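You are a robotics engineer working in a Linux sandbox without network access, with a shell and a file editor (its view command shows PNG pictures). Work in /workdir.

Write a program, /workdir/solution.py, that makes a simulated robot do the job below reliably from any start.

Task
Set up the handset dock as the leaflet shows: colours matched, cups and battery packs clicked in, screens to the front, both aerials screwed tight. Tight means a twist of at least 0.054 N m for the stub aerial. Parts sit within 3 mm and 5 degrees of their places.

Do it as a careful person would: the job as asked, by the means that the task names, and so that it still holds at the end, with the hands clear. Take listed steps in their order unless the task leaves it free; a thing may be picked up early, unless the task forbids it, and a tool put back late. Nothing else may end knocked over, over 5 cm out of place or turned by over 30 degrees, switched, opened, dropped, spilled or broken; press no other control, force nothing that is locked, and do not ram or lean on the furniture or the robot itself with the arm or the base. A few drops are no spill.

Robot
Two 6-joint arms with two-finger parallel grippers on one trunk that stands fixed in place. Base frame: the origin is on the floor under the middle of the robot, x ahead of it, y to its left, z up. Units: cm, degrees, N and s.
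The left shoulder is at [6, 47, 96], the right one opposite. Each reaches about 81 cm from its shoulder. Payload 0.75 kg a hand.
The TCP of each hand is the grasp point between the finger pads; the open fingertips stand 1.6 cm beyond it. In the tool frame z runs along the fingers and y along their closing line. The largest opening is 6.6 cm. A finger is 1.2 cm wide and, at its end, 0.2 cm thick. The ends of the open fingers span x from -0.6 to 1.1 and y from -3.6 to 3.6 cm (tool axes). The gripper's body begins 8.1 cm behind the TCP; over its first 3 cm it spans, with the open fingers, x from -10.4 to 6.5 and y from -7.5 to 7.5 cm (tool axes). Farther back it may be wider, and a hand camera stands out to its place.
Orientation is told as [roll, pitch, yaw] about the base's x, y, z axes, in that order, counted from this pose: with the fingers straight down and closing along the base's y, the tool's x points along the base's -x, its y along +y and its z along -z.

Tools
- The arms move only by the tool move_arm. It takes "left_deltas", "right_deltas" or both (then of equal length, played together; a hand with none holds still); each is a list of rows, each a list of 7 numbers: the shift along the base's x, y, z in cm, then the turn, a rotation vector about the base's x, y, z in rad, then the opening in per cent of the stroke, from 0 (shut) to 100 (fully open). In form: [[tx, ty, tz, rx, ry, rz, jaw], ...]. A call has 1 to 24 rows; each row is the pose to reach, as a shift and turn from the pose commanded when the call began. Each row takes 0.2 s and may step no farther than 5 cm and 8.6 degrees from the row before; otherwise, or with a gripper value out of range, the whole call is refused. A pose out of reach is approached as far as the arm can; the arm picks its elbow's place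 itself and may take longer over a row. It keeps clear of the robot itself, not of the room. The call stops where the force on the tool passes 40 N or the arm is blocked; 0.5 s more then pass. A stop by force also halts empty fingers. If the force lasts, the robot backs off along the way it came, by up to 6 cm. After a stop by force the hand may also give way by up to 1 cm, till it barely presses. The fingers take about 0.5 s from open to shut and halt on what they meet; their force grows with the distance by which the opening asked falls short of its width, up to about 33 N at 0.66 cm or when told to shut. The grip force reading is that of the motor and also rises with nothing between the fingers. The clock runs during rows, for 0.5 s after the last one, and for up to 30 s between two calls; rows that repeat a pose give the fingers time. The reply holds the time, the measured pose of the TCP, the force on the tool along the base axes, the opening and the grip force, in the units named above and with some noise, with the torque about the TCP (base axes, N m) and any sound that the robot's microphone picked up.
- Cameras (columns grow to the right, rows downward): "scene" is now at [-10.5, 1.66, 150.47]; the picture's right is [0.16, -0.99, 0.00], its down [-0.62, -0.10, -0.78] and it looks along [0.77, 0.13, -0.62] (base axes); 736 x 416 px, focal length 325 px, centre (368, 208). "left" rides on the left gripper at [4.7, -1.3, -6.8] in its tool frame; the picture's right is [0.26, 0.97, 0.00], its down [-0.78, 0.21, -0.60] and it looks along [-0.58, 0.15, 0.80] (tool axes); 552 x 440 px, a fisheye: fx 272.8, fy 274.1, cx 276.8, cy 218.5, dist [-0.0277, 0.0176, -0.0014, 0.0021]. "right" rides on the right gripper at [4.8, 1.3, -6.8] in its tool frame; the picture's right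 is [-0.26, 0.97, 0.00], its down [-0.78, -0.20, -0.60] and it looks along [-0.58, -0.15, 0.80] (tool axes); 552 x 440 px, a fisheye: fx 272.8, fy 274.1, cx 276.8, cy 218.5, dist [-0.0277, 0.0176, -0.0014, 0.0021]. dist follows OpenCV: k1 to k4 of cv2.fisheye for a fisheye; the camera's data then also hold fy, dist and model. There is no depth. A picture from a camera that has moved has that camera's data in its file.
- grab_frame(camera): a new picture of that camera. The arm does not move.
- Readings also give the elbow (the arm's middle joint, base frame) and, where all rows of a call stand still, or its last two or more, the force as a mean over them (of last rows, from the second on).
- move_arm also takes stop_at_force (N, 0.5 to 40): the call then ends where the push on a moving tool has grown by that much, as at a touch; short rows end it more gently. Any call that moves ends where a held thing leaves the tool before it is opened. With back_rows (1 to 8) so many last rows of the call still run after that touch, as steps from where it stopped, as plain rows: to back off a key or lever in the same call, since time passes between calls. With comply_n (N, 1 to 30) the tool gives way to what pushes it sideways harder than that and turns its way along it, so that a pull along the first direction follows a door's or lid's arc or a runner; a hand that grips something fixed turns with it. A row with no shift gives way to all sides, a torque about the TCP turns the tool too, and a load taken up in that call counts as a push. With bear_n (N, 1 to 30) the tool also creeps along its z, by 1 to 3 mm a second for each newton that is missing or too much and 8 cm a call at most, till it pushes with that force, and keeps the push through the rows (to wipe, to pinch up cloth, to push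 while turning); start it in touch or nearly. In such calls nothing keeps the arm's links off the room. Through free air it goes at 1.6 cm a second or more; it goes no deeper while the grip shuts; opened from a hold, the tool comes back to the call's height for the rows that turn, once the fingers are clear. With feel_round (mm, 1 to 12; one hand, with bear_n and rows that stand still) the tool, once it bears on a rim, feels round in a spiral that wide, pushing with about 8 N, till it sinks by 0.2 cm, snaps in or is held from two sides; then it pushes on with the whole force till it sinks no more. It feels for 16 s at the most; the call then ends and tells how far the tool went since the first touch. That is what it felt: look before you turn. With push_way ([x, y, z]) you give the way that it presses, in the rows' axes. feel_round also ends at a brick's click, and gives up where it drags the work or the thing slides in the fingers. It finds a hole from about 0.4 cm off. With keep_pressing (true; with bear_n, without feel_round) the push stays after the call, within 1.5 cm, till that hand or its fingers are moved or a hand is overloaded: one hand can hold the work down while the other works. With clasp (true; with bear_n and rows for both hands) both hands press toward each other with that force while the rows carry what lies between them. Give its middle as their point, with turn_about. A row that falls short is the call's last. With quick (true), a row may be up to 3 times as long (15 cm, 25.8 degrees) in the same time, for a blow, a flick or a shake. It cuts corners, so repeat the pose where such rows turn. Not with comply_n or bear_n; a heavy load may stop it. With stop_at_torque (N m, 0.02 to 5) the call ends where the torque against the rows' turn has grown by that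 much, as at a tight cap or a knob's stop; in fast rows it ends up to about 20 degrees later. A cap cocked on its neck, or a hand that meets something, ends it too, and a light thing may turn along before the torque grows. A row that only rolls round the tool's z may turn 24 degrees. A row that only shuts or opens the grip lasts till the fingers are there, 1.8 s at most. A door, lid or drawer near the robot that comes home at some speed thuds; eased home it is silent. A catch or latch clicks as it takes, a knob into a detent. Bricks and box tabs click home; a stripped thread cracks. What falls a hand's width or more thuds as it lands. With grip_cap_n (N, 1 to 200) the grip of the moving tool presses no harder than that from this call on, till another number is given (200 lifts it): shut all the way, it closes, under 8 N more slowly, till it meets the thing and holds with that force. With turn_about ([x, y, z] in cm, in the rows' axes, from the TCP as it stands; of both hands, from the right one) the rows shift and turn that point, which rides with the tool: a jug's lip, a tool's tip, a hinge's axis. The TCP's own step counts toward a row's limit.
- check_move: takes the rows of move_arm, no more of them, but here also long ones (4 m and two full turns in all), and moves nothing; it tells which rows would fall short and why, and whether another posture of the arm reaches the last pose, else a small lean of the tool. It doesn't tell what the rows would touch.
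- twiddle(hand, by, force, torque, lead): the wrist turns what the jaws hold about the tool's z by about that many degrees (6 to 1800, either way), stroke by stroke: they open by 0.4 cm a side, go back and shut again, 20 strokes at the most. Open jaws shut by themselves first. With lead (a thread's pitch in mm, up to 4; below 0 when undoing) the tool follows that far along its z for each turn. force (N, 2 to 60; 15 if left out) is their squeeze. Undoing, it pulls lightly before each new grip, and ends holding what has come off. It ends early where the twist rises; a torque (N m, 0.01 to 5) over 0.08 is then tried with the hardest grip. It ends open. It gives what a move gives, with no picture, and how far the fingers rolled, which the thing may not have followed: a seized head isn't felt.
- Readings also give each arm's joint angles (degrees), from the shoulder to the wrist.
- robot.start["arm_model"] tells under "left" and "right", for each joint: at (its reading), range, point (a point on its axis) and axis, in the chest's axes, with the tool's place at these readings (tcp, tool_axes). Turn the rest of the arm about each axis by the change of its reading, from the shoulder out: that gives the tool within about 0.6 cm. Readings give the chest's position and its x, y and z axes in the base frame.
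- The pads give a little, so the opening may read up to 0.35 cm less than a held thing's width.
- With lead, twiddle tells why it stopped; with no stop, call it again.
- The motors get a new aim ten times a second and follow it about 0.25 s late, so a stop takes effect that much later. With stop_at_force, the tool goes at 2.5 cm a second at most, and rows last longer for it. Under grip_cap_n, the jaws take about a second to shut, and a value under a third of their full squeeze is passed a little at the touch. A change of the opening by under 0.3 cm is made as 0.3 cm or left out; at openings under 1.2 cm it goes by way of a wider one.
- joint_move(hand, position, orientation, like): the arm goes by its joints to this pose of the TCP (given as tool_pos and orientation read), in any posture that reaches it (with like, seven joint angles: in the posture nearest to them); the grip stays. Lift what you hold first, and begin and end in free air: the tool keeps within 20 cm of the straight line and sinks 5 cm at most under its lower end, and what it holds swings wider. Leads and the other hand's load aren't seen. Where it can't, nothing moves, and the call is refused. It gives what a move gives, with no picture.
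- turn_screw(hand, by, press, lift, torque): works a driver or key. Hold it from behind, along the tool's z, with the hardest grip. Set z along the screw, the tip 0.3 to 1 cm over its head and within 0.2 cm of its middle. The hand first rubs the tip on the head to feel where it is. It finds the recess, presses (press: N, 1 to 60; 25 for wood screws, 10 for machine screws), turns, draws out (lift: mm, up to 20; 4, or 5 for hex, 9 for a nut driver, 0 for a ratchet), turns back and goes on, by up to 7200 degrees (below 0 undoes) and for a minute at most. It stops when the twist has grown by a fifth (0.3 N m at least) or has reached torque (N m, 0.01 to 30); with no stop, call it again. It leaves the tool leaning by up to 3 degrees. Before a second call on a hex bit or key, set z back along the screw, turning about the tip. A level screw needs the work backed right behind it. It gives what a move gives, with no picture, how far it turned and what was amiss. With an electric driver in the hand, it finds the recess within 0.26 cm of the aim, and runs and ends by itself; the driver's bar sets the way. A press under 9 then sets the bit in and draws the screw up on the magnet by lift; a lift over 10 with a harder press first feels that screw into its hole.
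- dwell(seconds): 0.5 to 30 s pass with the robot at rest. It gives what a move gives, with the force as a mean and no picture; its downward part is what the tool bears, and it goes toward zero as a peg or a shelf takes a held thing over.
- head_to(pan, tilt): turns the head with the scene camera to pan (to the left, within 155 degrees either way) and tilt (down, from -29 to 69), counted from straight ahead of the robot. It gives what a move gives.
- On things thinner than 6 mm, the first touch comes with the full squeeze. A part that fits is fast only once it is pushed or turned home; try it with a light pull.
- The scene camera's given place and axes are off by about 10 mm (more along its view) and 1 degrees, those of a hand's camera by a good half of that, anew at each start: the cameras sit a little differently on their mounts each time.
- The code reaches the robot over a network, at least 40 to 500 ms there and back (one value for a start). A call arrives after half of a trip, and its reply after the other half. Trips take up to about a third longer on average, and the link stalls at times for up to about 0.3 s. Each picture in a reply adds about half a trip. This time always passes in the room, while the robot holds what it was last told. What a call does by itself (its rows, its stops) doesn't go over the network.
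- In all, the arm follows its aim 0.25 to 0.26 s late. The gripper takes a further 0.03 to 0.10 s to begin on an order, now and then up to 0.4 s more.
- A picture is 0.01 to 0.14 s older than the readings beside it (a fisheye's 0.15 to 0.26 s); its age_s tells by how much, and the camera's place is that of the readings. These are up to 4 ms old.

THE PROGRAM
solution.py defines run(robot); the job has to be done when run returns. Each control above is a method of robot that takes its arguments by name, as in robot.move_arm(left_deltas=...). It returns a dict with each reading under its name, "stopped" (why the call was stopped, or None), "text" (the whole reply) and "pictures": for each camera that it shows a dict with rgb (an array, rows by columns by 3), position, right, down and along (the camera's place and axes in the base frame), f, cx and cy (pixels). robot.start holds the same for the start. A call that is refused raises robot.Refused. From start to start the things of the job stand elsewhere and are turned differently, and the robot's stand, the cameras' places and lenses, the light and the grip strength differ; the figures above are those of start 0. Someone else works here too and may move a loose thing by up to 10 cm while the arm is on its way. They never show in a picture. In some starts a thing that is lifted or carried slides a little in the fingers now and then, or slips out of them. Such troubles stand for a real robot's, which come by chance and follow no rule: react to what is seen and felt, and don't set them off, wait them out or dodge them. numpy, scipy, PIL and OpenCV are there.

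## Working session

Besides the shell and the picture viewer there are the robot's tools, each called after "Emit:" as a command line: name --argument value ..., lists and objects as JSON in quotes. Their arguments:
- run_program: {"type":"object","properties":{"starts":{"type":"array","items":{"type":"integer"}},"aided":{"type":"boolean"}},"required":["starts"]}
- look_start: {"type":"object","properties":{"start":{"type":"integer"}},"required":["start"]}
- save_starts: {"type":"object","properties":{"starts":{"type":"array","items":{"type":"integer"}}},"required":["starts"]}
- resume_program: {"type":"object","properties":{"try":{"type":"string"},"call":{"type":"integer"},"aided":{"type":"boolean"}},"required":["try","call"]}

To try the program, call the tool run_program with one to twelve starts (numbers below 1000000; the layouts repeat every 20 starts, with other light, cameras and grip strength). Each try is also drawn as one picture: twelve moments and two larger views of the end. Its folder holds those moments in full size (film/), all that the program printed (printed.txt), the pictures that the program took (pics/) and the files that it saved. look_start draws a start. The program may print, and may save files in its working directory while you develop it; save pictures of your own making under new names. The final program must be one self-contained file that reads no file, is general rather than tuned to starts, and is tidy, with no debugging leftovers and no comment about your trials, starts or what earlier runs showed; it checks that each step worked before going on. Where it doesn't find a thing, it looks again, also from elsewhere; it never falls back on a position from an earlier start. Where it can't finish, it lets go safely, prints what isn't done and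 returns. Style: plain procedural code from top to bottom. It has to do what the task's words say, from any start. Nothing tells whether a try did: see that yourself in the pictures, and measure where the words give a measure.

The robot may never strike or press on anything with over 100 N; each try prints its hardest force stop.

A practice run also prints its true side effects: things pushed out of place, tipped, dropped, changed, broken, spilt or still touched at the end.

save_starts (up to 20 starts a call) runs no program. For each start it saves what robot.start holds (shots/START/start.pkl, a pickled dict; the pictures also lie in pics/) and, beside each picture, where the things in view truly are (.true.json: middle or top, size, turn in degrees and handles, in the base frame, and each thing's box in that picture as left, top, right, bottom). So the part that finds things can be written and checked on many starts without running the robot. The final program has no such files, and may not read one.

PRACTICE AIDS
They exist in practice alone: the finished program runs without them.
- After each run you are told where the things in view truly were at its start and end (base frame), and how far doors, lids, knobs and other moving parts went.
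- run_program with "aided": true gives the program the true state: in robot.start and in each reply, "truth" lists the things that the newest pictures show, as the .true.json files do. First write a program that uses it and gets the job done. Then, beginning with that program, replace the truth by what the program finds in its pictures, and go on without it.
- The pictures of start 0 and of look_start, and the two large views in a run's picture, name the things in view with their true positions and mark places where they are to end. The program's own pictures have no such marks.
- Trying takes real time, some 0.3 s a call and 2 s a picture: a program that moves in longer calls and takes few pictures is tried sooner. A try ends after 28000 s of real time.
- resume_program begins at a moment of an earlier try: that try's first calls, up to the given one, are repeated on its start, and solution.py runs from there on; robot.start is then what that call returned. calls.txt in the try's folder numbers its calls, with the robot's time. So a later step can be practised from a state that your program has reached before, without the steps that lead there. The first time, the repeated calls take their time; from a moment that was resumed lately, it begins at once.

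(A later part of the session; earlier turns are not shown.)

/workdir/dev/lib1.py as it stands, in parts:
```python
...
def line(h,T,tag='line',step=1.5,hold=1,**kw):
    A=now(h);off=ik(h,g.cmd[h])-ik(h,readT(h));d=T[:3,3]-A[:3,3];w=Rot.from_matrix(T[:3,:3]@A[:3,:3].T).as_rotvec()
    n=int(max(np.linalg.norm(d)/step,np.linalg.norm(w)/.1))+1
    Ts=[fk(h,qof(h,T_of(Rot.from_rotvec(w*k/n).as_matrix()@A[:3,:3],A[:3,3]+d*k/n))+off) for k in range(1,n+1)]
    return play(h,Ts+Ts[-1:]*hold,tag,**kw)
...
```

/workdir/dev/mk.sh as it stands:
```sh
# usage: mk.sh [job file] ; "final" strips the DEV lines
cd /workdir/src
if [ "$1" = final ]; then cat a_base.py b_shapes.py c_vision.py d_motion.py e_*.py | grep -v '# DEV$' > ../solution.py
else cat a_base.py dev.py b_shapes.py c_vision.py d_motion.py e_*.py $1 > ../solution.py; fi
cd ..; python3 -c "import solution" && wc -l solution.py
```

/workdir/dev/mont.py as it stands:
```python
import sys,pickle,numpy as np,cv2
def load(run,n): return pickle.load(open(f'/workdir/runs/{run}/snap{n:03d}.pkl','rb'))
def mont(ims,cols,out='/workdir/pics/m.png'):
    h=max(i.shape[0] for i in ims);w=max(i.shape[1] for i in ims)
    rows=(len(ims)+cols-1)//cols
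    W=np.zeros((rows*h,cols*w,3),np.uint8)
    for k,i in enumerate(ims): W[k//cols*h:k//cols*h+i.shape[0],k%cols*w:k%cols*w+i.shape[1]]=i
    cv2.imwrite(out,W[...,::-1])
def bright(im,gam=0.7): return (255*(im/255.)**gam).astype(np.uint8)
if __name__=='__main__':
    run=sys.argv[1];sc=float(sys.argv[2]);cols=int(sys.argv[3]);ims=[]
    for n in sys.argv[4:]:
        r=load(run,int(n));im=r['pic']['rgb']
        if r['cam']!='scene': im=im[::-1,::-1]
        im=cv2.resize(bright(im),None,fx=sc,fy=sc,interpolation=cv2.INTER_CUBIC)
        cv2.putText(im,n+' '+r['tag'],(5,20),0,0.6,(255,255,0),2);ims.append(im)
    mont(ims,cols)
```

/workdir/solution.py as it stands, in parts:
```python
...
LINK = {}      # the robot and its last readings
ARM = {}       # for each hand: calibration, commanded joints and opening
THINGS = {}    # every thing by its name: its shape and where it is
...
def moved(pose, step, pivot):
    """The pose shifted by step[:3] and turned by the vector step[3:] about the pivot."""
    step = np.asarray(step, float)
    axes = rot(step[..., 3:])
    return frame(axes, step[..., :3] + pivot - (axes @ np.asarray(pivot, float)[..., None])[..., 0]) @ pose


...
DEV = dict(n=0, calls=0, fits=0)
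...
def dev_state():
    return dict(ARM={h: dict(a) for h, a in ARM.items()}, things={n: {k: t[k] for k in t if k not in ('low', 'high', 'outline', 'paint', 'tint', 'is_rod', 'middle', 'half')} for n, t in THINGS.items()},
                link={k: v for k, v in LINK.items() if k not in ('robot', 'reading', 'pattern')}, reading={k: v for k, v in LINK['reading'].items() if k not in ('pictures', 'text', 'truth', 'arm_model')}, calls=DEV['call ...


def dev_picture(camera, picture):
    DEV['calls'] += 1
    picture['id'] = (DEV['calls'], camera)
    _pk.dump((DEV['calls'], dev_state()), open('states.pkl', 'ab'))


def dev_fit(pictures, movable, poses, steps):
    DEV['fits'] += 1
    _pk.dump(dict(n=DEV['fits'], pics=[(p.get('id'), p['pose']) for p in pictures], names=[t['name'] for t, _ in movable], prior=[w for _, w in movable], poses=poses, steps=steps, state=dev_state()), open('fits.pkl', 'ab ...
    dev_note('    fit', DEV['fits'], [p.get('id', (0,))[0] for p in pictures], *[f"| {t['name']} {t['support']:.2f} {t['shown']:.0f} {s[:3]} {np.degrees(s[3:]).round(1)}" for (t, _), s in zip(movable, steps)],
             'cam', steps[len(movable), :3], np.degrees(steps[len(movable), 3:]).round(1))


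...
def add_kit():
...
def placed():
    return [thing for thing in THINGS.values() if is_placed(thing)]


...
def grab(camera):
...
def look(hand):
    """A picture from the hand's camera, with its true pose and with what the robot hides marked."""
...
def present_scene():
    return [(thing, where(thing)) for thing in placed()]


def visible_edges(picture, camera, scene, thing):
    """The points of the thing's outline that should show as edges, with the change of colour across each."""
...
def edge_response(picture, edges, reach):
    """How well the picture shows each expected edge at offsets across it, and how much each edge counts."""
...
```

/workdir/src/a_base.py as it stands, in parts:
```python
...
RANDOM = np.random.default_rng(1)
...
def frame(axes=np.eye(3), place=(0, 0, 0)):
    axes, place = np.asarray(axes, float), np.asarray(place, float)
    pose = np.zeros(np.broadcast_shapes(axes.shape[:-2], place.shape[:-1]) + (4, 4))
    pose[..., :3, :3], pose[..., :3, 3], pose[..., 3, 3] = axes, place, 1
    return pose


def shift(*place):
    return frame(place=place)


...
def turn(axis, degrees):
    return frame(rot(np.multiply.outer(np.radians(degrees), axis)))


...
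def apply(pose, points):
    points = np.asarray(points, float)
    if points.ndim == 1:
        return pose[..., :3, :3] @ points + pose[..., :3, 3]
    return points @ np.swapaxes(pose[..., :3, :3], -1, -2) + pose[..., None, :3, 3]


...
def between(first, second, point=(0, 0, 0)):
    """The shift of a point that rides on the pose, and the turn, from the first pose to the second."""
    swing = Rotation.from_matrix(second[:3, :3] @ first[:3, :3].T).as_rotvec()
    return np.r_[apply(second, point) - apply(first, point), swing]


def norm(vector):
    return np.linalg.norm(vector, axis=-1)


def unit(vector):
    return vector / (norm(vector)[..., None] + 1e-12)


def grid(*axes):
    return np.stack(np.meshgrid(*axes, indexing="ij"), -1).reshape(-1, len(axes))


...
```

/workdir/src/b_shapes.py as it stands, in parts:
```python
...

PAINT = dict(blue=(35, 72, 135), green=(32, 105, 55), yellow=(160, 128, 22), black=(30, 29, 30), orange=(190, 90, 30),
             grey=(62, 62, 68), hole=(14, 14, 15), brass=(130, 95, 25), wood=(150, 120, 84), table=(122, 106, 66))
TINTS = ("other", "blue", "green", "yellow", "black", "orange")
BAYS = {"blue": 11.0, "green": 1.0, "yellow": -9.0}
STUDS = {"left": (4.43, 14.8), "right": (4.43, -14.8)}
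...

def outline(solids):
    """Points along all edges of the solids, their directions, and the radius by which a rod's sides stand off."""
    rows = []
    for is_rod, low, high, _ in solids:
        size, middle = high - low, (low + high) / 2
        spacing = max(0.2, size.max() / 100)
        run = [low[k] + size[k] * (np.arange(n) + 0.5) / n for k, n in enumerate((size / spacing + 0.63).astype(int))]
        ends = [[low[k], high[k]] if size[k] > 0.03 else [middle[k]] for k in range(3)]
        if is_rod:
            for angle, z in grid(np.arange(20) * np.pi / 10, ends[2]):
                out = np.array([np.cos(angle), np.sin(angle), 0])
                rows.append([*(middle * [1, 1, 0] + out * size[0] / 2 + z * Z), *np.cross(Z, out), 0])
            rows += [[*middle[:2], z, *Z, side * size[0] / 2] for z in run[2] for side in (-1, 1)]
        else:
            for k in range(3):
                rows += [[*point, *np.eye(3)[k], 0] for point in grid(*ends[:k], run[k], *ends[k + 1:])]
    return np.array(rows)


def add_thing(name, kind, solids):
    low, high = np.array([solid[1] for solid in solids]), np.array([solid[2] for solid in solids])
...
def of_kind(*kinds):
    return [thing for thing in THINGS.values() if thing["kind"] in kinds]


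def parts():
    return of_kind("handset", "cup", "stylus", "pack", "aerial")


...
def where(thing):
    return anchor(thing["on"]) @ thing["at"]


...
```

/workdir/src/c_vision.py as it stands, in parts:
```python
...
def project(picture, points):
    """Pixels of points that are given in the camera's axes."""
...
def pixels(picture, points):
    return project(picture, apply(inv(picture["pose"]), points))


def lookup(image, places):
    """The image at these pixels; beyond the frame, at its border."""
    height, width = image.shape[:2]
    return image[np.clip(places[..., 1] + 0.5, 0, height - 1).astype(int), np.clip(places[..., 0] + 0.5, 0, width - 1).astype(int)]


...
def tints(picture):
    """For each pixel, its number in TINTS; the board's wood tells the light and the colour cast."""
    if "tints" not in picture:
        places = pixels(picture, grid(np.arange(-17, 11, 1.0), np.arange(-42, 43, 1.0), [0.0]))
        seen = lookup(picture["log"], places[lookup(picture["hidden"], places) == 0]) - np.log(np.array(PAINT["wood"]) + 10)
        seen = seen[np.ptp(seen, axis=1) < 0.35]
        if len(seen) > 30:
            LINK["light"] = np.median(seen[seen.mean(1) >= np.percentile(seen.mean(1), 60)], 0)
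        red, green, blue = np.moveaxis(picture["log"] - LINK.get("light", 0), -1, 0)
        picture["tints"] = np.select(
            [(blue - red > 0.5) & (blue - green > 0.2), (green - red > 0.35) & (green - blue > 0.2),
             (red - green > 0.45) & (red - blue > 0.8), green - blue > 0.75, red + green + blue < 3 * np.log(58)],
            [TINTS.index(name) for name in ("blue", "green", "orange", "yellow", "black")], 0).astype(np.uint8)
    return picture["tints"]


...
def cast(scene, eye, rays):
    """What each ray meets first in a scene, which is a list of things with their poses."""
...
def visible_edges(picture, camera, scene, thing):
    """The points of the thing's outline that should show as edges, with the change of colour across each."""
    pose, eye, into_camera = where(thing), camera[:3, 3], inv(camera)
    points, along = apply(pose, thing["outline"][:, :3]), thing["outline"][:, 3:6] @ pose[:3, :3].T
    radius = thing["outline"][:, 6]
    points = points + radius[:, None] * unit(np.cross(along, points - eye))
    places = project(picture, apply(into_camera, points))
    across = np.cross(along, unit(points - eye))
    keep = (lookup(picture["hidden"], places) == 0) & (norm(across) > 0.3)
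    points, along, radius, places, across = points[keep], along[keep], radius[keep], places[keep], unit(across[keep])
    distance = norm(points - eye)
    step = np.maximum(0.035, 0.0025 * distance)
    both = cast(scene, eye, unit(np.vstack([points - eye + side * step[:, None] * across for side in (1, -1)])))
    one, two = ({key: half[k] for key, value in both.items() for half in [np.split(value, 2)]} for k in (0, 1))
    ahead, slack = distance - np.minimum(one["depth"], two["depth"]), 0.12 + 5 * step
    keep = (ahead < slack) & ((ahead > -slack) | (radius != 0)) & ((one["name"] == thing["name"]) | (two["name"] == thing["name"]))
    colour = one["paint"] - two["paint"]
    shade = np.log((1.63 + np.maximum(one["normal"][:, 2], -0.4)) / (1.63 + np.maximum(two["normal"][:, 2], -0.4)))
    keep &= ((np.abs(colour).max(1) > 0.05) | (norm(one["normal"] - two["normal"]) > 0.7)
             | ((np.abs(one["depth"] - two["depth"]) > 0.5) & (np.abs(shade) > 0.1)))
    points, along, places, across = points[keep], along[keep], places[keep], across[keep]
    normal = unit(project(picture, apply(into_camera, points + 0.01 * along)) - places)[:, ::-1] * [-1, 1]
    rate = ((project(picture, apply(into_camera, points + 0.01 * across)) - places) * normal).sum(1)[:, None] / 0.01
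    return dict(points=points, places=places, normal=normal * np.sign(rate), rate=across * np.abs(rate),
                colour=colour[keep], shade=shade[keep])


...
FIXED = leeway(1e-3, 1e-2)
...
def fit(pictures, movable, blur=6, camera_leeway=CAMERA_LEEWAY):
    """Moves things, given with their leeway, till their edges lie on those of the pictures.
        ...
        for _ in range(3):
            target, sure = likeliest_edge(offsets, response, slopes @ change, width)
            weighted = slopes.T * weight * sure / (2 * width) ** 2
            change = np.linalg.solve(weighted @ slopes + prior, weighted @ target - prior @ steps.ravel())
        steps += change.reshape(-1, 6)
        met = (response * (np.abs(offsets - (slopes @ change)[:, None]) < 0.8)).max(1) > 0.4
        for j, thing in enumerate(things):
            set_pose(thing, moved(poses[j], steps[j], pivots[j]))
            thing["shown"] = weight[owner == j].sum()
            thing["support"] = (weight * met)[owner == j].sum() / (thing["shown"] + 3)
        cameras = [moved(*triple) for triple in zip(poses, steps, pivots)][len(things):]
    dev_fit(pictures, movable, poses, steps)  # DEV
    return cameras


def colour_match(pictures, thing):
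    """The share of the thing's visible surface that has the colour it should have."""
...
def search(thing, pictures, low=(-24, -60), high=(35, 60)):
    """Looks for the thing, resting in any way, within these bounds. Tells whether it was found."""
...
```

```bash
cd /workdir; cat > dev/off.py <<'EOF'
"""offline access to a run: from off import *; use(run); pic(n)"""
import sys,os,json,pickle,glob,types
sys.path.insert(0,'/workdir');os.makedirs('/tmp/off',exist_ok=True);os.chdir('/tmp/off')
import solution as S
from solution import *
from mont import mont
R={}
def stream(p):
    f=open(p,'rb');out=[]
    while True:
        try: out.append(pickle.load(f))
        except EOFError: return out
def use(run):
    d=glob.glob(f'/workdir/runs/{run}*' if '_' in run else f'/workdir/runs/*_start{run}');d=sorted(d)[-1]
    R.clear();R.update(d=d,states=dict(stream(d+'/states.pkl')))
    files=sorted((int(os.path.basename(f).split('_')[0]),f) for f in glob.glob(d+'/pics/*.png'));files=[f for f in files if f[0]>0]
    ids=sorted(R['states']);R['files']=dict(zip(ids[::-1],files[::-1]));R['ids']=ids
    THINGS.clear();add_kit();open('log.txt','w')
    for f in('states.pkl','fits.pkl'): open(f,'w')
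def setstate(s):
    ARM.update({h:dict(a) for h,a in s['ARM'].items()});LINK.update(s['link']);LINK['reading']=s['reading']
    for n,t in s['things'].items(): THINGS[n].update(t)
def state(n): setstate(R['states'][n])
def pic(n):
    state(n);f=R['files'][n][1];p=json.load(open(f[:-4]+'.json'));cam=f[:-4].split('_')[-1]
    p=p.get('camera',p) if isinstance(p.get('camera'),dict) else p
    p={k:(np.array(v) if isinstance(v,list) else v) for k,v in p.items()};p['rgb']=cv2.imread(f)[...,::-1]
    LINK['robot']=types.SimpleNamespace(grab_frame=lambda camera:{'pictures':{camera:p}})
    DEV['calls']=n-1
    return grab(cam) if cam=='scene' else look(cam)
def show(p,things=None,cam=None,sc=2,mask=True,crop=None):
    im=(255*(p['rgb']/255.)**0.7).astype(np.uint8)
    if mask:
        e=cv2.morphologyEx(p['hidden'],cv2.MORPH_GRADIENT,np.ones((2,2)))>0;im[e]=(0,255,255)
    im=cv2.resize(im,None,fx=sc,fy=sc,interpolation=cv2.INTER_CUBIC);sc_=present_scene();allp=[]
    for t in things if things is not None else [t for t in placed() if t['kind']!='ground']:
        E=visible_edges(p,p['pose'] if cam is None else cam,sc_,t)
        if not len(E['points']): continue
        o,r,w=edge_response(p,E,3);met=(r*(np.abs(o)<.8)).max(1)>.4;allp.append(E['places'])
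        for q,m,ww in zip(E['places'],met,w):
            x,y=np.round((q+.5)*sc-.5).astype(int);im[y:y+1+(sc>2),x:x+1+(sc>2)]=(255,255,255) if m else (255,0,0) if ww>.5 else (255,0,255)
    if crop and allp:
        c=((np.vstack(allp).min(0)+np.vstack(allp).max(0))/2*sc).astype(int);x0=int(np.clip(c[0]-crop//2,0,im.shape[1]-crop));y0=int(np.clip(c[1]-crop//2,0,im.shape[0]-crop));im=im[y0:y0+crop,x0:x0+crop]
    im=im[::-1,::-1].copy() if 'dist' in p else im
    cv2.putText(im,str(p['id']),(5,20),0,0.6,(255,255,0),2);return im
def fitrec(k):
    if 'fits' not in R: R['fits']={f['n']:f for f in stream(R['d']+'/fits.pkl')}
    f=R['fits'][k];ps=[]
    for (i,_),pose in f['pics']: p=pic(i);p['pose']=pose;ps.append(p)
    setstate(f['state']);n=len(f['names']);cams=[moved(p['pose'],s,p['pose'][:3,3]) for p,s in zip(ps,f['steps'][n:])]
    return f,ps,cams
def showfit(k,sc=2,crop=None,every=False):
    f,ps,cams=fitrec(k);return [show(p,None if every else [THINGS[n] for n in f['names']],c,sc,crop=crop) for p,c in zip(ps,cams)]
if __name__=='__main__':
    use(sys.argv[1]);sc,cols,crop=float(sys.argv[2]),int(sys.argv[3]),int(sys.argv[4]);ims=[]
    for a in sys.argv[5:]: ims+=showfit(int(a[1:]),sc,crop) if a[0]=='f' else [show(pic(int(a)),sc=sc,crop=crop)]
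    mont(ims,cols)
EOF
cat runs/013_start100/pics/*006_left.json | head -c 600; ls runs/013_start100/pics | head -12; grep -A1 -E 'fit' runs/013_start100/log.txt | grep -B1 -E 'guess' | grep -v '^--' | paste - - | sed -e 's/\[68 145s cpu[0-9]*\]//g' | awk '{$1=$1};1' | sed -e 's/|.*guess//' | cut -c1-150 | grep -E 'blue hand|yellow cup|stylus|pack 3' | head -40
```

```text
{"position": [42.94, 15.7, 104.13], "right": [-0.6874, 0.4819, -0.5434], "down": [0.4262, 0.8735, 0.2356], "along": [0.5881, -0.0697, -0.8057], "f": 272.8, "cx": 276.8, "cy": 218.5, "fy": 274.1, "dist": [-0.0277, 0.0176, -0.0014, 0.0021], "model": "fisheye", "age_s": 0.193}000_left.json
000_left.png
000_right.json
000_right.png
000_scene.json
000_scene.png
004_scene.json
004_scene.png
006_left.json
006_left.png
010_left.json
010_left.png
fit 60 [62, 67, 64]  yellow cup 2.77 [ -2.02 -30.52 2.1 ] [-0. -0. 1.] 0.55 847.87 2.39
fit 61 [62, 67, 64]  yellow cup 2.77 [ -1.94 -30.55 2.1 ] [-0. 0. -1.] 0.5 490.51 2.31
fit 62 [62, 67, 64]  yellow cup 2.77 [ -1.93 -30.55 2.1 ] [ 0. -0. -1.] 0.54 484.01 2.36
fit 63 [62, 67, 64]  yellow cup 2.77 [ -1.92 -30.53 2.1 ] [0. 0. 1.] 0.54 819.09 2.37
fit 64 [62, 67, 64]  yellow cup 2.43 [ -1.67 -30.5 1.91] [ 1. -0. -0.] 0.46 601.04 2.13
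fit 65 [62, 67, 64]  yellow cup 2.43 [ -2.04 -30.53 1.91] [1. 0. 0.] 0.42 565.75 2.15
fit 66 [62, 67, 64]  yellow cup 2.43 [ -2.01 -30.52 1.91] [-1. -0. -0.] 0.38 611.58 2.12
fit 67 [62, 67, 64]  yellow cup 2.43 [ -1.75 -30.52 1.91] [-1. 0. -0.] 0.51 670.4 2.22
fit 68 [33, 29, 31]  yellow cup 2.23 [-0.67 22.55 1.9 ] [1. 0. 0.] 0.28 435.08 1.8
fit 69 [33, 29, 31]  yellow cup 2.23 [-0.74 22.7 1.89] [ 1. -0. -0.] 0.34 674.61 1.92
fit 70 [33, 29, 31]  yellow cup 2.23 [-0.69 22.41 1.9 ] [-1. 0. -0.] 0.26 787.87 1.86
fit 71 [33, 29, 31]  yellow cup 2.23 [-0.81 22.04 1.91] [-1. -0. -0.] 0.21 507.34 1.79
fit 72 [33, 29, 31]  yellow cup 1.78 [-0.78 21.45 2.1 ] [0. 0. 1.] 0.16 699.96 1.74
fit 73 [33, 29, 31]  yellow cup 1.78 [-0.77 21.76 2.1 ] [ 0. -0. -1.] 0.2 424.76 1.69
fit 74 [33, 29, 31]  yellow cup 1.78 [-0.77 21.76 2.1 ] [-0. 0. -1.] 0.13 438.97 1.67
fit 75 [33, 29, 31]  yellow cup 1.78 [-0.78 21.52 2.1 ] [ 0. -0. 1.] 0.16 803.17 1.69
fit 76 [33, 29]  blue stylus 0.72 [ 0.06 31.97 0.49] [ 1. 0. -0.] 0.01 194.63 1.53
fit 77 [33, 29]  blue stylus 0.72 [ 0.03 32.05 0.48] [1. 0. 0.] 0.01 189.9 1.59
fit 78 [64]  blue stylus 0.62 [ 2.19 37.26 0.49] [ 1. 0. -0.] 0.0 6.0 1.0
fit 79 [64]  blue stylus 0.62 [ 2.19 37.26 0.49] [ 1. 0. -0.] 0 0 0.0
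fit 80 [29]  blue stylus 0.53 [ 7.61 33.26 0.51] [ 1. -0. 0.] 0.21 79.0 1.84
fit 81 [29]  blue stylus 0.53 [ 7.5 33.73 0.51] [1. 0. 0.] 0.14 69.0 1.69
fit 82 [33, 29]  blue stylus 0.34 [-2.41 31.08 5.35] [ 0. -0. 1.] 0.03 105.7 1.63
fit 83 [33, 29, 31]  yellow stylus 3.14 [ 4.07 23.84 0.49] [1. 0. 0.02] 0.31 374.83 2.12
fit 84 [33, 29, 31]  yellow stylus 3.14 [ 4.07 23.93 0.53] [ 1. -0. 0.01] 0.33 382.01 2.16
fit 85 [62, 67, 64]  yellow stylus 2.32 [ -1.8 -31.78 0.44] [ 1. -0. 0.] 0.04 394.54 1.48
fit 86 [62, 67, 64]  yellow stylus 2.32 [ -1.64 -30.87 0.44] [ 1. 0. -0.] 0.04 403.39 1.54
fit 87 [33, 29, 31]  yellow stylus 2.03 [-1.03 21.01 0.51] [ 1. 0. -0.01] 0.05 394.39 1.54
fit 88 [33, 29, 31]  yellow stylus 2.03 [-0.96 21.02 0.45] [ 1. 0. -0.] 0.05 391.9 1.62
fit 89 [33, 29, 31]  yellow stylus 0.86 [-1.86 22.41 5.34] [ 0. -0. 1.] 0.0 269.02 1.34
fit 102 [33, 29, 31]  pack 3 1.56 [ 3.56 31.27 0.91] [ 1. -0. -0.] 0.28 426.32 1.55
fit 103 [33, 29, 31]  pack 3 1.56 [ 3.55 31.27 0.91] [1. 0. 0.] 0.3 397.36 1.65
fit 104 [33, 29, 31]  pack 3 1.56 [ 3.38 31.66 0.9 ] [-1. -0. 0.] 0.22 346.88 1.5
fit 105 [33, 29, 31]  pack 3 1.56 [ 3.38 31.66 0.9 ] [-1. 0. -0.] 0.22 346.88 1.56
fit 106 [33]  pack 3 0.54 [ 2.8 31.12 3.3 ] [-0. 0. 1.] 0.0 23.44 1.52
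fit 107 [33]  pack 3 0.54 [ 2.8 31.12 3.3 ] [-0. -0. -1.] 0.0 23.44 1.54
fit 108 [33]  pack 3 0.54 [ 2.8 31.12 3.3 ] [ 0. -0. -1.] 0.0 21.87 1.53
fit 109 [33]  pack 3 0.54 [ 2.8 31.12 3.3 ] [0. 0. 1.] 0.0 31.35 1.47
```

```bash
cd /workdir; head -12 runs/013_start100/calls.txt | cut -c1-150; grep -E 'fit|guess' runs/013_start100/log.txt | grep -B1 'guess blue hand' | grep -v '^--' | paste - - | sed -e 's/\[68 145s cpu[0-9]*\]//g' | awk '{$1=$1};1' | sed -e 's/|.*guess//' | cut -c1-150|head -8; python3 dev/off.py 100 3 3 600 f60 f24
```

```text
1 1.9 s joint_move
2 3.6 s joint_move
3 4.9 s head_to
4 5.0 s grab_frame
5 8.9 s move_arm
6 9.1 s grab_frame
7 13.1 s move_arm
8 16.6 s move_arm
9 16.7 s grab_frame
10 20.4 s move_arm
11 20.6 s grab_frame
12 25.0 s move_arm
```

View /workdir/pics/m.png

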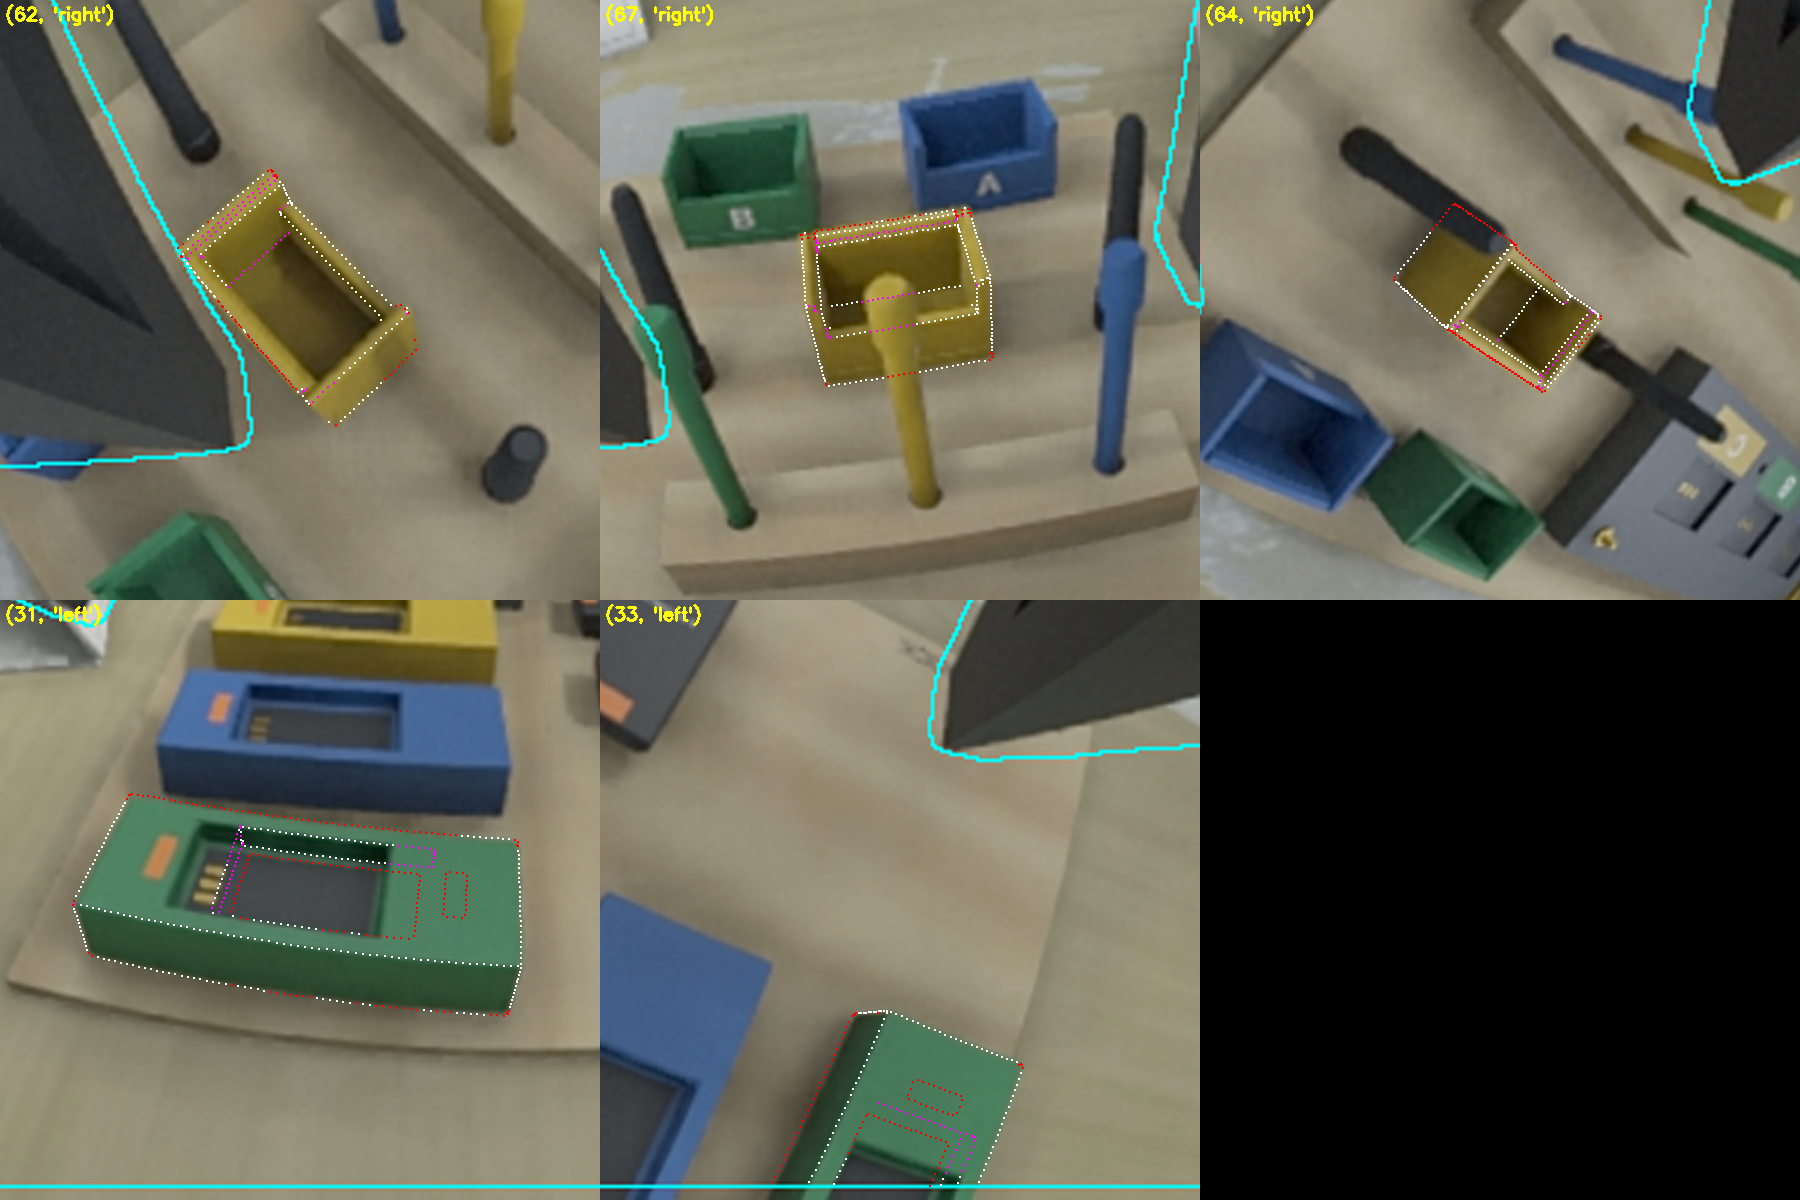

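```bash
cd /workdir; cat > dev/tru.py <<'EOF'
from off import *
def truth_of(start):
    T=[]
    for c in('scene','left','right'):
        for t in json.load(open(f'/workdir/shots/{start%20}/pics/000_{c}.true.json'))['things']:
            if not any(t['centre']==u['centre'] for u in T): T.append(t)
    d=[t for t in T if t['name']=='charging dock'][0]['centre'];out={};k={'pack':0,'aerial':0}
    LIE=frame(np.array([[0,0,1.],[0,-1,0],[1,0,0]]))
    for t in T:
        kind=t['name'].split()[-1];n=t['name']
        if kind in k: k[kind]+=1;n=f'{kind} {k[kind]}'
        if n not in THINGS: continue
        th=THINGS[n];c=np.array(t['centre'])-[d[0],d[1],75.6]
        if th['is_rod'][0]: c[2]-=.05
        out[n]=shift(*c)@turn(Z,t['yaw']+90)@(LIE if kind in('handset','pack') else np.eye(4))@shift(*-th['middle'])
    return out
def final_pics(start):
    use(str(start));last=R['states'][R['ids'][-1]];ps=[]
    for i in R['ids'][1:-1]:
        R['states'][i]['ARM']=last['ARM'];ps.append(pic(i))
    return ps
def place_truth(start):
    for n,T in truth_of(start).items(): THINGS[n].update(on=None,at=T)
EOF
cat > /tmp/col.py <<'EOF'
import sys;sys.path.insert(0,'/workdir/dev')
from tru import *
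COL=dict(blue=(0,0,255),green=(0,160,0),yellow=(220,200,0),black=(0,0,0),orange=(255,80,0),grey=(150,0,200),wood=(0,200,200),table=(255,120,200))
ims=[]
for s in(100,102,107,113):
    ps=final_pics(s);place_truth(s);D={k:[] for k in COL}
    for p in ps:
        P=np.vstack([apply(where(t),t['middle']+t['half']*RANDOM.uniform(-1,1,(150 if t['kind']!='ground' else 300,3))) for t in placed()])
        eye=p['pose'][:3,3];seen=cast(present_scene(),eye,unit(P-eye));uv=pixels(p,P);ok=lookup(p['hidden'],uv)==0
        for d in([.25,0,0],[-.25,0,0],[0,.25,0],[0,-.25,0]): ok&=np.abs(cast(present_scene(),eye,unit(P+d-eye))['paint']-seen['paint']).max(1)<.01
        L=lookup(p['log'],uv);med=np.median(p['log'][p['hidden']==0].mean(-1))
        for k in COL:
            m=ok&(np.abs(seen['paint']-np.log(np.array(PAINT[k])+10.)).max(1)<.01);D[k].append(np.c_[L[m],np.full(m.sum(),med),np.full(m.sum(),p['id'][1]=='left')])
    a=np.full((450,450,3),255,np.uint8);b=a.copy()
    for k in COL:
        L=np.vstack(D[k]);print(s,k,[np.exp(np.median(L[L[:,4]==c,:3],0)).round()-10 if (L[:,4]==c).any() else None for c in(1,0)]) if k in('wood','grey','black','yellow') else 0
        L=L[RANDOM.permutation(len(L))[:1500]]
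        for l in L:
            cv2.circle(a,(int(250+150*(l[0]-l[1])),int(300-150*(l[1]-l[2]))),0,COL[k],-1);cv2.circle(b,(int(225+120*(l[0]-l[2])),int(150-130*(l[:3].max()-l[3]))),0,COL[k],-1)
    for v in np.arange(-1.5,1.6,.5):
        for im,(x0,y0,sx,sy) in((a,(250,300,150,150)),(b,(225,150,120,130))):
            cv2.line(im,(int(x0+sx*v),0),(int(x0+sx*v),450),(200,200,200) if v else (90,90,90));cv2.line(im,(0,int(y0-sy*v)),(450,int(y0-sy*v)),(200,200,200) if v else (90,90,90))
    ims.append((a,b))
mont([i[0] for i in ims]+[i[1] for i in ims],4)
EOF
python3 /tmp/col.py 2>&1 | tail -20
```

```text
100 yellow [array([126., 106.,  33.], dtype=float32), array([83., 68., 18.], dtype=float32)]
100 black [array([37., 39., 40.], dtype=float32), array([31., 33., 35.], dtype=float32)]
100 grey [array([63., 68., 72.], dtype=float32), array([58., 63., 71.], dtype=float32)]
100 wood [array([131., 119.,  89.], dtype=float32), array([116., 106.,  83.], dtype=float32)]
102 yellow [array([86., 70., 21.], dtype=float32), array([69., 57., 14.], dtype=float32)]
102 black [array([34., 35., 34.], dtype=float32), array([26., 28., 27.], dtype=float32)]
102 grey [array([54., 56., 57.], dtype=float32), array([55., 60., 65.], dtype=float32)]
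102 wood [array([105.,  92.,  66.], dtype=float32), array([97., 88., 68.], dtype=float32)]
107 yellow [array([107.,  88.,  23.], dtype=float32), array([86., 67., 18.], dtype=float32)]
107 black [array([32., 34., 35.], dtype=float32), array([30., 30., 29.], dtype=float32)]
107 grey [array([51., 55., 59.], dtype=float32), array([62., 64., 67.], dtype=float32)]
107 wood [array([115., 104.,  77.], dtype=float32), array([123., 107.,  79.], dtype=float32)]
113 yellow [array([93., 75., 25.], dtype=float32), array([82., 65., 19.], dtype=float32)]
113 black [array([41., 41., 45.], dtype=float32), array([30., 32., 31.], dtype=float32)]
113 grey [array([64., 66., 75.], dtype=float32), array([70., 74., 83.], dtype=float32)]
113 wood [array([117., 102.,  82.], dtype=float32), array([122., 107.,  86.], dtype=float32)]
```

View /workdir/pics/m.png

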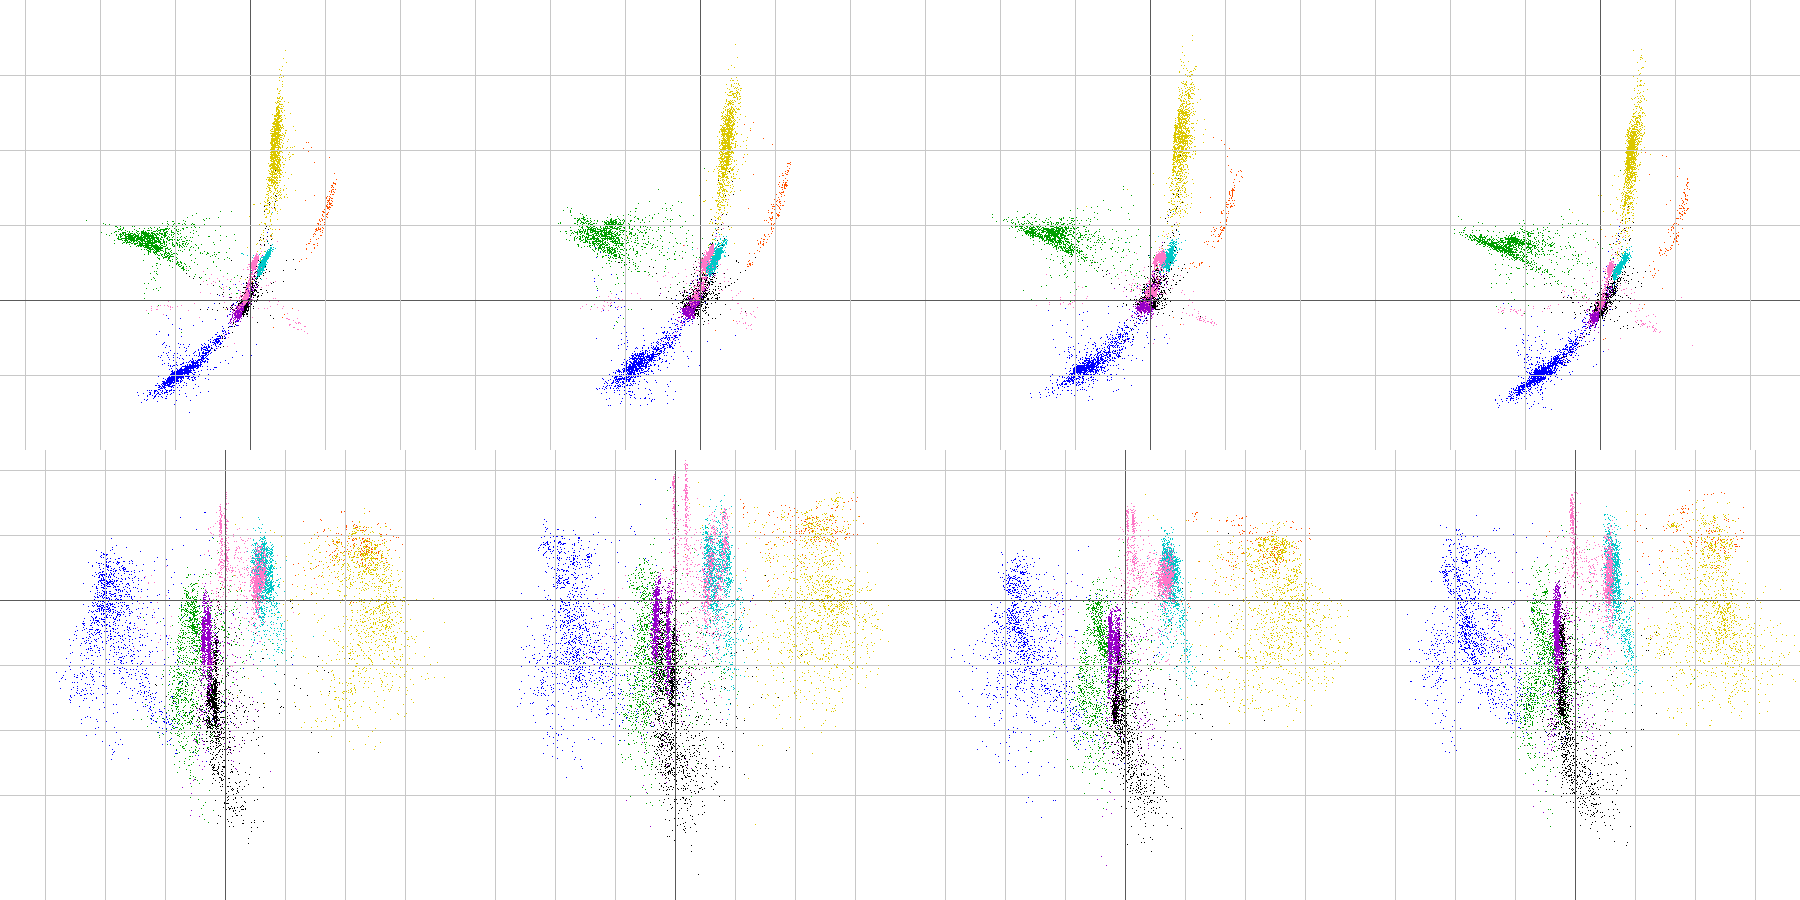

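```bash
cd /workdir; python3 - <<'EOF'
import re
def sub(f,a,b):
    s=open(f).read();assert a in s,(f,a);open(f,'w').write(s.replace(a,b))
open('dev/ed.py','w').write('''def sub(f,a,b):
    f='/workdir/src/'+f;s=open(f).read();assert s.count(a)==1,(f,a,s.count(a));open(f,'w').write(s.replace(a,b))
def redef(f,name,text):
    "replace a whole top-level function"
    import re
    f='/workdir/src/'+f;s=open(f).read();m=re.search(r'^def '+name+r'\\(.*?(?=\\n\\n\\n|\\n\\Z)',s,re.S|re.M);assert m,name
    open(f,'w').write(s[:m.start()]+text.strip('\\n')+s[m.end():])
''')
import sys;sys.path.insert(0,'dev')
from ed import *
sub('b_shapes.py','''PAINT = dict(blue=(35, 72, 135), green=(32, 105, 55), yellow=(160, 128, 22), black=(30, 29, 30), orange=(190, 90, 30),
             grey=(62, 62, 68), hole=(14, 14, 15), brass=(130, 95, 25), wood=(150, 120, 84), table=(122, 106, 66))''',
'''PAINT = dict(blue=(42, 70, 118), green=(42, 92, 58), yellow=(140, 115, 40), black=(34, 35, 36), orange=(180, 110, 62),
             grey=(60, 64, 69), hole=(16, 16, 17), brass=(125, 105, 48), wood=(128, 115, 87), table=(122, 117, 88))''')
sub('b_shapes.py','''BAYS = {''','''ROUNDING = dict(handset=0.12, cup=0.1, pack=0.1, fixture=0.05)     # radius of the edges
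BAYS = {''')
redef('b_shapes.py','outline','''
def outline(solids):
    """Rows for points along all edges: place, direction, the way into the solid, and how far a rod's sides stand off."""
    rows = []
    for is_rod, low, high, _ in solids:
        size, middle = high - low, (low + high) / 2
        spacing = max(0.2, size.max() / 100)
        run = [low[k] + size[k] * (np.arange(n) + 0.5) / n for k, n in enumerate((size / spacing + 0.63).astype(int))]
        ends = [[low[k], high[k]] if size[k] > 0.03 else [middle[k]] for k in range(3)]
        if is_rod:
            for angle, z in grid(np.arange(20) * np.pi / 10, ends[2]):
                out = np.array([np.cos(angle), np.sin(angle), 0])
                rows.append([*(middle * [1, 1, 0] + out * size[0] / 2 + z * Z), *np.cross(Z, out), *(np.sign(middle[2] - z) * Z - out), 0])
            rows += [[*middle[:2], z, *Z, 0, 0, 0, side * size[0] / 2] for z in run[2] for side in (-1, 1)]
        else:
            for k, along in enumerate(np.eye(3)):
                rows += [[*point, *along, *np.sign(middle - point) * (1 - along), 0]
                         for point in grid(*ends[:k], run[k], *ends[k + 1:])]
    return np.array(rows)
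''')
sub('c_vision.py','radius = thing["outline"][:, 6]','inward, radius = thing["outline"][:, 6:9] @ pose[:3, :3].T, thing["outline"][:, 9]')
sub('c_vision.py','''    points, along, radius, places, across = points[keep], along[keep], radius[keep], places[keep], unit(across[keep])
''','''    points, along, inward, radius, across = points[keep], along[keep], inward[keep], radius[keep], unit(across[keep])
''')
sub('c_vision.py','''    points, along, places, across = points[keep], along[keep], places[keep], across[keep]
''','''    cut = (inward * across).sum(1, keepdims=True)
    points = points + ROUNDING.get(thing["kind"], 0) * (cut - np.clip(cut, -1, 1)) * across
    points, along, across = points[keep], along[keep], across[keep]
    places = project(picture, apply(into_camera, points))
''')
sub('c_vision.py','''            [(blue - red > 0.5) & (blue - green > 0.2), (green - red > 0.35) & (green - blue > 0.2),
             (red - green > 0.45) & (red - blue > 0.8), green - blue > 0.75, red + green + blue < 3 * np.log(58)],''',
'''            [(blue - red > 0.4) & (blue - green > 0.18), (green - red > 0.25) & (green - blue > 0.12),
             (red - green > 0.29) & (green - blue > 0.18), green - blue > 0.5,
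             (red + green + blue < 3 * np.log(72)) & (green - blue < 0.22)],''')
sub('c_vision.py','''            thing["shown"] = weight[owner == j].sum()
            thing["support"] = (weight * met)[owner == j].sum() / (thing["shown"] + 3)''','''            thing["shown"] = (weight ** 2)[owner == j].sum()
            thing["support"] = (weight ** 2 * met)[owner == j].sum() / (thing["shown"] + 3)''')
EOF
sh dev/mk.sh; cat > /tmp/srch.py <<'EOF'
import sys;sys.path.insert(0,'/workdir/dev')
from tru import *
for s in map(int,sys.argv[1:]):
    ps=final_pics(s)[-6:] if 0 else final_pics(s);ps=[p for p in ps if p['id'][1]=='left'][-3:]+ps[-3:];T=truth_of(s)
    for t in parts(): t.update(at=None,on=None)
    out=[]
    for t in of_kind("handset") + of_kind("cup") + of_kind("stylus") + of_kind("pack") + of_kind("aerial"):
        if search(t,ps):
            e=min((between(W,where(t),t['middle']) for n,W in T.items() if n==t['name'] or (n[-1] in '123' and n[:4]==t['name'][:4])),key=lambda e:norm(e[:3]))
            fit([p for p in ps],[(t,FIXED)],1);out.append(f"{t['name'][:9]} {norm(e[:3]):.2f}/{np.degrees(norm(e[3:]))*(not t['is_rod'][0]):.0f} s{t['support']:.2f} c{colour_match(ps,t):.2f}")
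        else: out.append(t['name']+' MISSING')
    print(s,'; '.join(out));os.rename('log.txt',f'log{s}.txt')
EOF
time python3 /tmp/srch.py 100 102 107 113
```

```text
1182 solution.py
100 blue hand 1.46/180 s0.52 c0.76; green han 0.10/0 s0.88 c0.89; yellow ha 0.10/0 s0.82 c0.91; blue cup 0.03/180 s0.68 c0.75; green cup 0.03/180 s0.84 c0.96; yellow cu 0.03/1 s0.73 c0.85; blue stylus MISSING; green sty 0.02/0 s0.73 c0.72; yellow st 0.04/0 s0.88 c0.77; pack 1 0.06/0 s0.84 c0.93; pack 2 0.06/0 s0.82 c0.92; pack 3 0.00/0 s0.88 c0.91; aerial 1 MISSING; aerial 2 MISSING
102 blue hand 0.09/0 s0.88 c0.93; green han 0.13/0 s0.89 c0.92; yellow ha 0.11/0 s0.89 c0.90; blue cup 0.14/0 s0.71 c0.71; green cup 0.18/0 s0.80 c0.87; yellow cu 0.09/0 s0.81 c0.90; blue styl 0.16/0 s0.91 c0.67; green sty 0.17/0 s0.81 c0.84; yellow st 0.23/0 s0.79 c0.89; pack 1 MISSING; pack 2 MISSING; pack 3 MISSING; aerial 1 MISSING; aerial 2 MISSING
107 blue handset MISSING; green handset MISSING; yellow ha 0.15/0 s0.95 c0.90; blue cup 0.09/0 s0.73 c0.85; green cup 0.11/0 s0.84 c0.87; yellow cu 0.13/0 s0.74 c0.85; blue styl 0.13/0 s0.86 c0.62; green sty 0.10/0 s0.89 c0.63; yellow st 0.17/0 s0.84 c0.93; pack 1 0.11/0 s0.89 c0.88; pack 2 0.07/1 s0.80 c0.91; pack 3 0.08/0 s0.91 c0.88; aerial 1 MISSING; aerial 2 MISSING
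113 blue hand 0.09/0 s0.78 c0.77; green han 0.13/0 s0.86 c0.85; yellow ha 0.13/0 s0.91 c0.91; blue cup 0.14/180 s0.66 c0.86; green cup 0.11/0 s0.80 c0.93; yellow cu 0.09/0 s0.82 c0.85; blue styl 0.15/0 s0.71 c0.61; green sty 0.10/0 s0.81 c0.68; yellow st 0.13/0 s0.92 c0.84; pack 1 0.01/0 s0.84 c0.93; pack 2 0.03/0 s0.83 c0.93; pack 3 0.04/0 s0.92 c0.90; aerial 1 MISSING; aerial 2 0.09/0 s0.95 c0.89
real	0m41.096s
user	0m49.603s
sys	0m0.221s
```

```bash
cd /workdir; f(){ grep guess /tmp/off/log$1.txt | grep "$2" | sed 's/.*guess//' | head -$3; }; f 100 'blue handset' 8; f 100 'green cup' 4; f 100 'blue stylus' 4; f 100 'aerial 1' 5; f 102 'pack 1' 6;  f 107 'blue handset' 4; cat > /tmp/v.py <<'EOF'
import sys;sys.path.insert(0,'/workdir/dev')
from tru import *
ims=[]
C=np.array([(200,200,200),(0,0,255),(0,160,0),(230,210,0),(0,0,0),(255,80,0)],np.uint8)
for s in(100,102,107):
    ps=final_pics(s);ps=[p for p in ps if p['id'][1]=='left'][-3:]+ps[-3:]
    for p in ps:
        im=(C[tints(p)]*(1-.5*p['hidden'][...,None])*.5+p['rgb']*.5).astype(np.uint8)[::-1,::-1];ims.append(cv2.resize(im,None,fx=.6,fy=.6,interpolation=cv2.INTER_AREA))
mont(ims,6)
EOF
python3 /tmp/v.py
```

```text
 blue handset 1.38 [ 0.33 30.45  1.31] [ 1. -0. -0.] 0.4 814.5 1.42
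 blue handset 1.38 [ 0.27 30.45  1.32] [1. 0. 0.] 0.45 803.48 1.75
 blue handset 1.38 [ 0.28 30.46  1.31] [-1. -0.  0.] 0.54 428.28 1.79
 blue handset 1.38 [ 0.28 30.46  1.31] [-1.  0. -0.] 0.54 428.28 1.7
 blue handset 0.76 [ 3.96 30.59  1.31] [ 1. -0.  0.] 0.63 773.07 2.38
 blue handset 0.76 [ 4.74 30.61  1.31] [ 1.  0. -0.] 0.47 716.65 1.86
 blue handset 0.76 [ 3.96 30.6   1.31] [-1. -0. -0.] 0.52 421.29 1.92
 blue handset 0.76 [ 3.96 30.6   1.31] [-1.  0.  0.] 0.52 421.29 1.87
 green cup 4.16 [  6.51 -24.51   2.1 ] [-0. -0.  1.] 0.81 602.02 2.74
 green cup 4.16 [  6.5  -24.53   2.1 ] [ 0.  0. -1.] 0.72 433.74 2.68
 green cup 4.16 [  6.51 -24.53   2.1 ] [-0. -0. -1.] 0.82 399.69 2.76
 green cup 4.16 [  6.5  -24.52   2.1 ] [0. 0. 1.] 0.61 580.37 2.55
 blue stylus 0.81 [-3.9  32.69  0.63] [1.   0.   0.01] 0.37 161.0 1.66
 blue stylus 0.81 [-3.87 32.71  0.65] [ 1.   -0.   -0.01] 0.39 160.71 1.62
 blue stylus 0.68 [-3.87 28.36  0.53] [1. 0. 0.] 0.32 222.07 1.58
 blue stylus 0.68 [-3.87 28.35  0.5 ] [ 1. -0.  0.] 0.32 218.12 1.64
 aerial 1 2.64 [ -8.12 -52.55   0.13] [ 1. -0. -0.] 0.07 337.06 1.61
 aerial 1 2.64 [ -8.18 -52.6    0.14] [ 1.  0. -0.] 0.07 345.58 1.66
 aerial 1 2.63 [-11.66 -57.34   0.15] [ 1. -0.  0.] 0.02 335.23 1.53
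 aerial 1 2.63 [-11.67 -57.28   0.14] [ 1.  0. -0.] 0.02 350.35 1.51
 aerial 1 2.48 [ -6.48 -61.41   0.11] [ 1.   -0.    0.01] 0.04 319.62 1.6
 pack 1 3.57 [ -4.58 -57.03   2.7 ] [0. 0. 1.] 0.03 462.06 1.86
 pack 1 3.57 [ -4.57 -57.11   2.7 ] [ 0. -0. -1.] 0.03 453.37 1.96
 pack 1 3.57 [ -4.52 -56.78   2.7 ] [ 0.  0. -1.] 0.05 394.94 2.03
 pack 1 3.57 [ -4.51 -56.82   2.7 ] [-0. -0.  1.] 0.05 393.95 2.03
 pack 1 3.47 [ -6.66 -53.14   2.7 ] [0. 0. 1.] 0.05 484.91 1.9
 pack 1 3.47 [ -6.46 -53.3    2.7 ] [ 0. -0. -1.] 0.03 472.27 1.97
 blue handset 0.51 [  9.84 -31.2    1.3 ] [ 1.  0. -0.] 0.34 86.79 1.87
 blue handset 0.51 [  9.84 -31.2    1.3 ] [ 1. -0.  0.] 0.45 64.79 2.29
 blue handset 0.51 [  9.83 -31.19   1.3 ] [-1.  0.  0.] 0.46 64.56 2.29
 blue handset 0.51 [  9.83 -31.19   1.3 ] [-1. -0. -0.] 0.47 64.56 2.23
```

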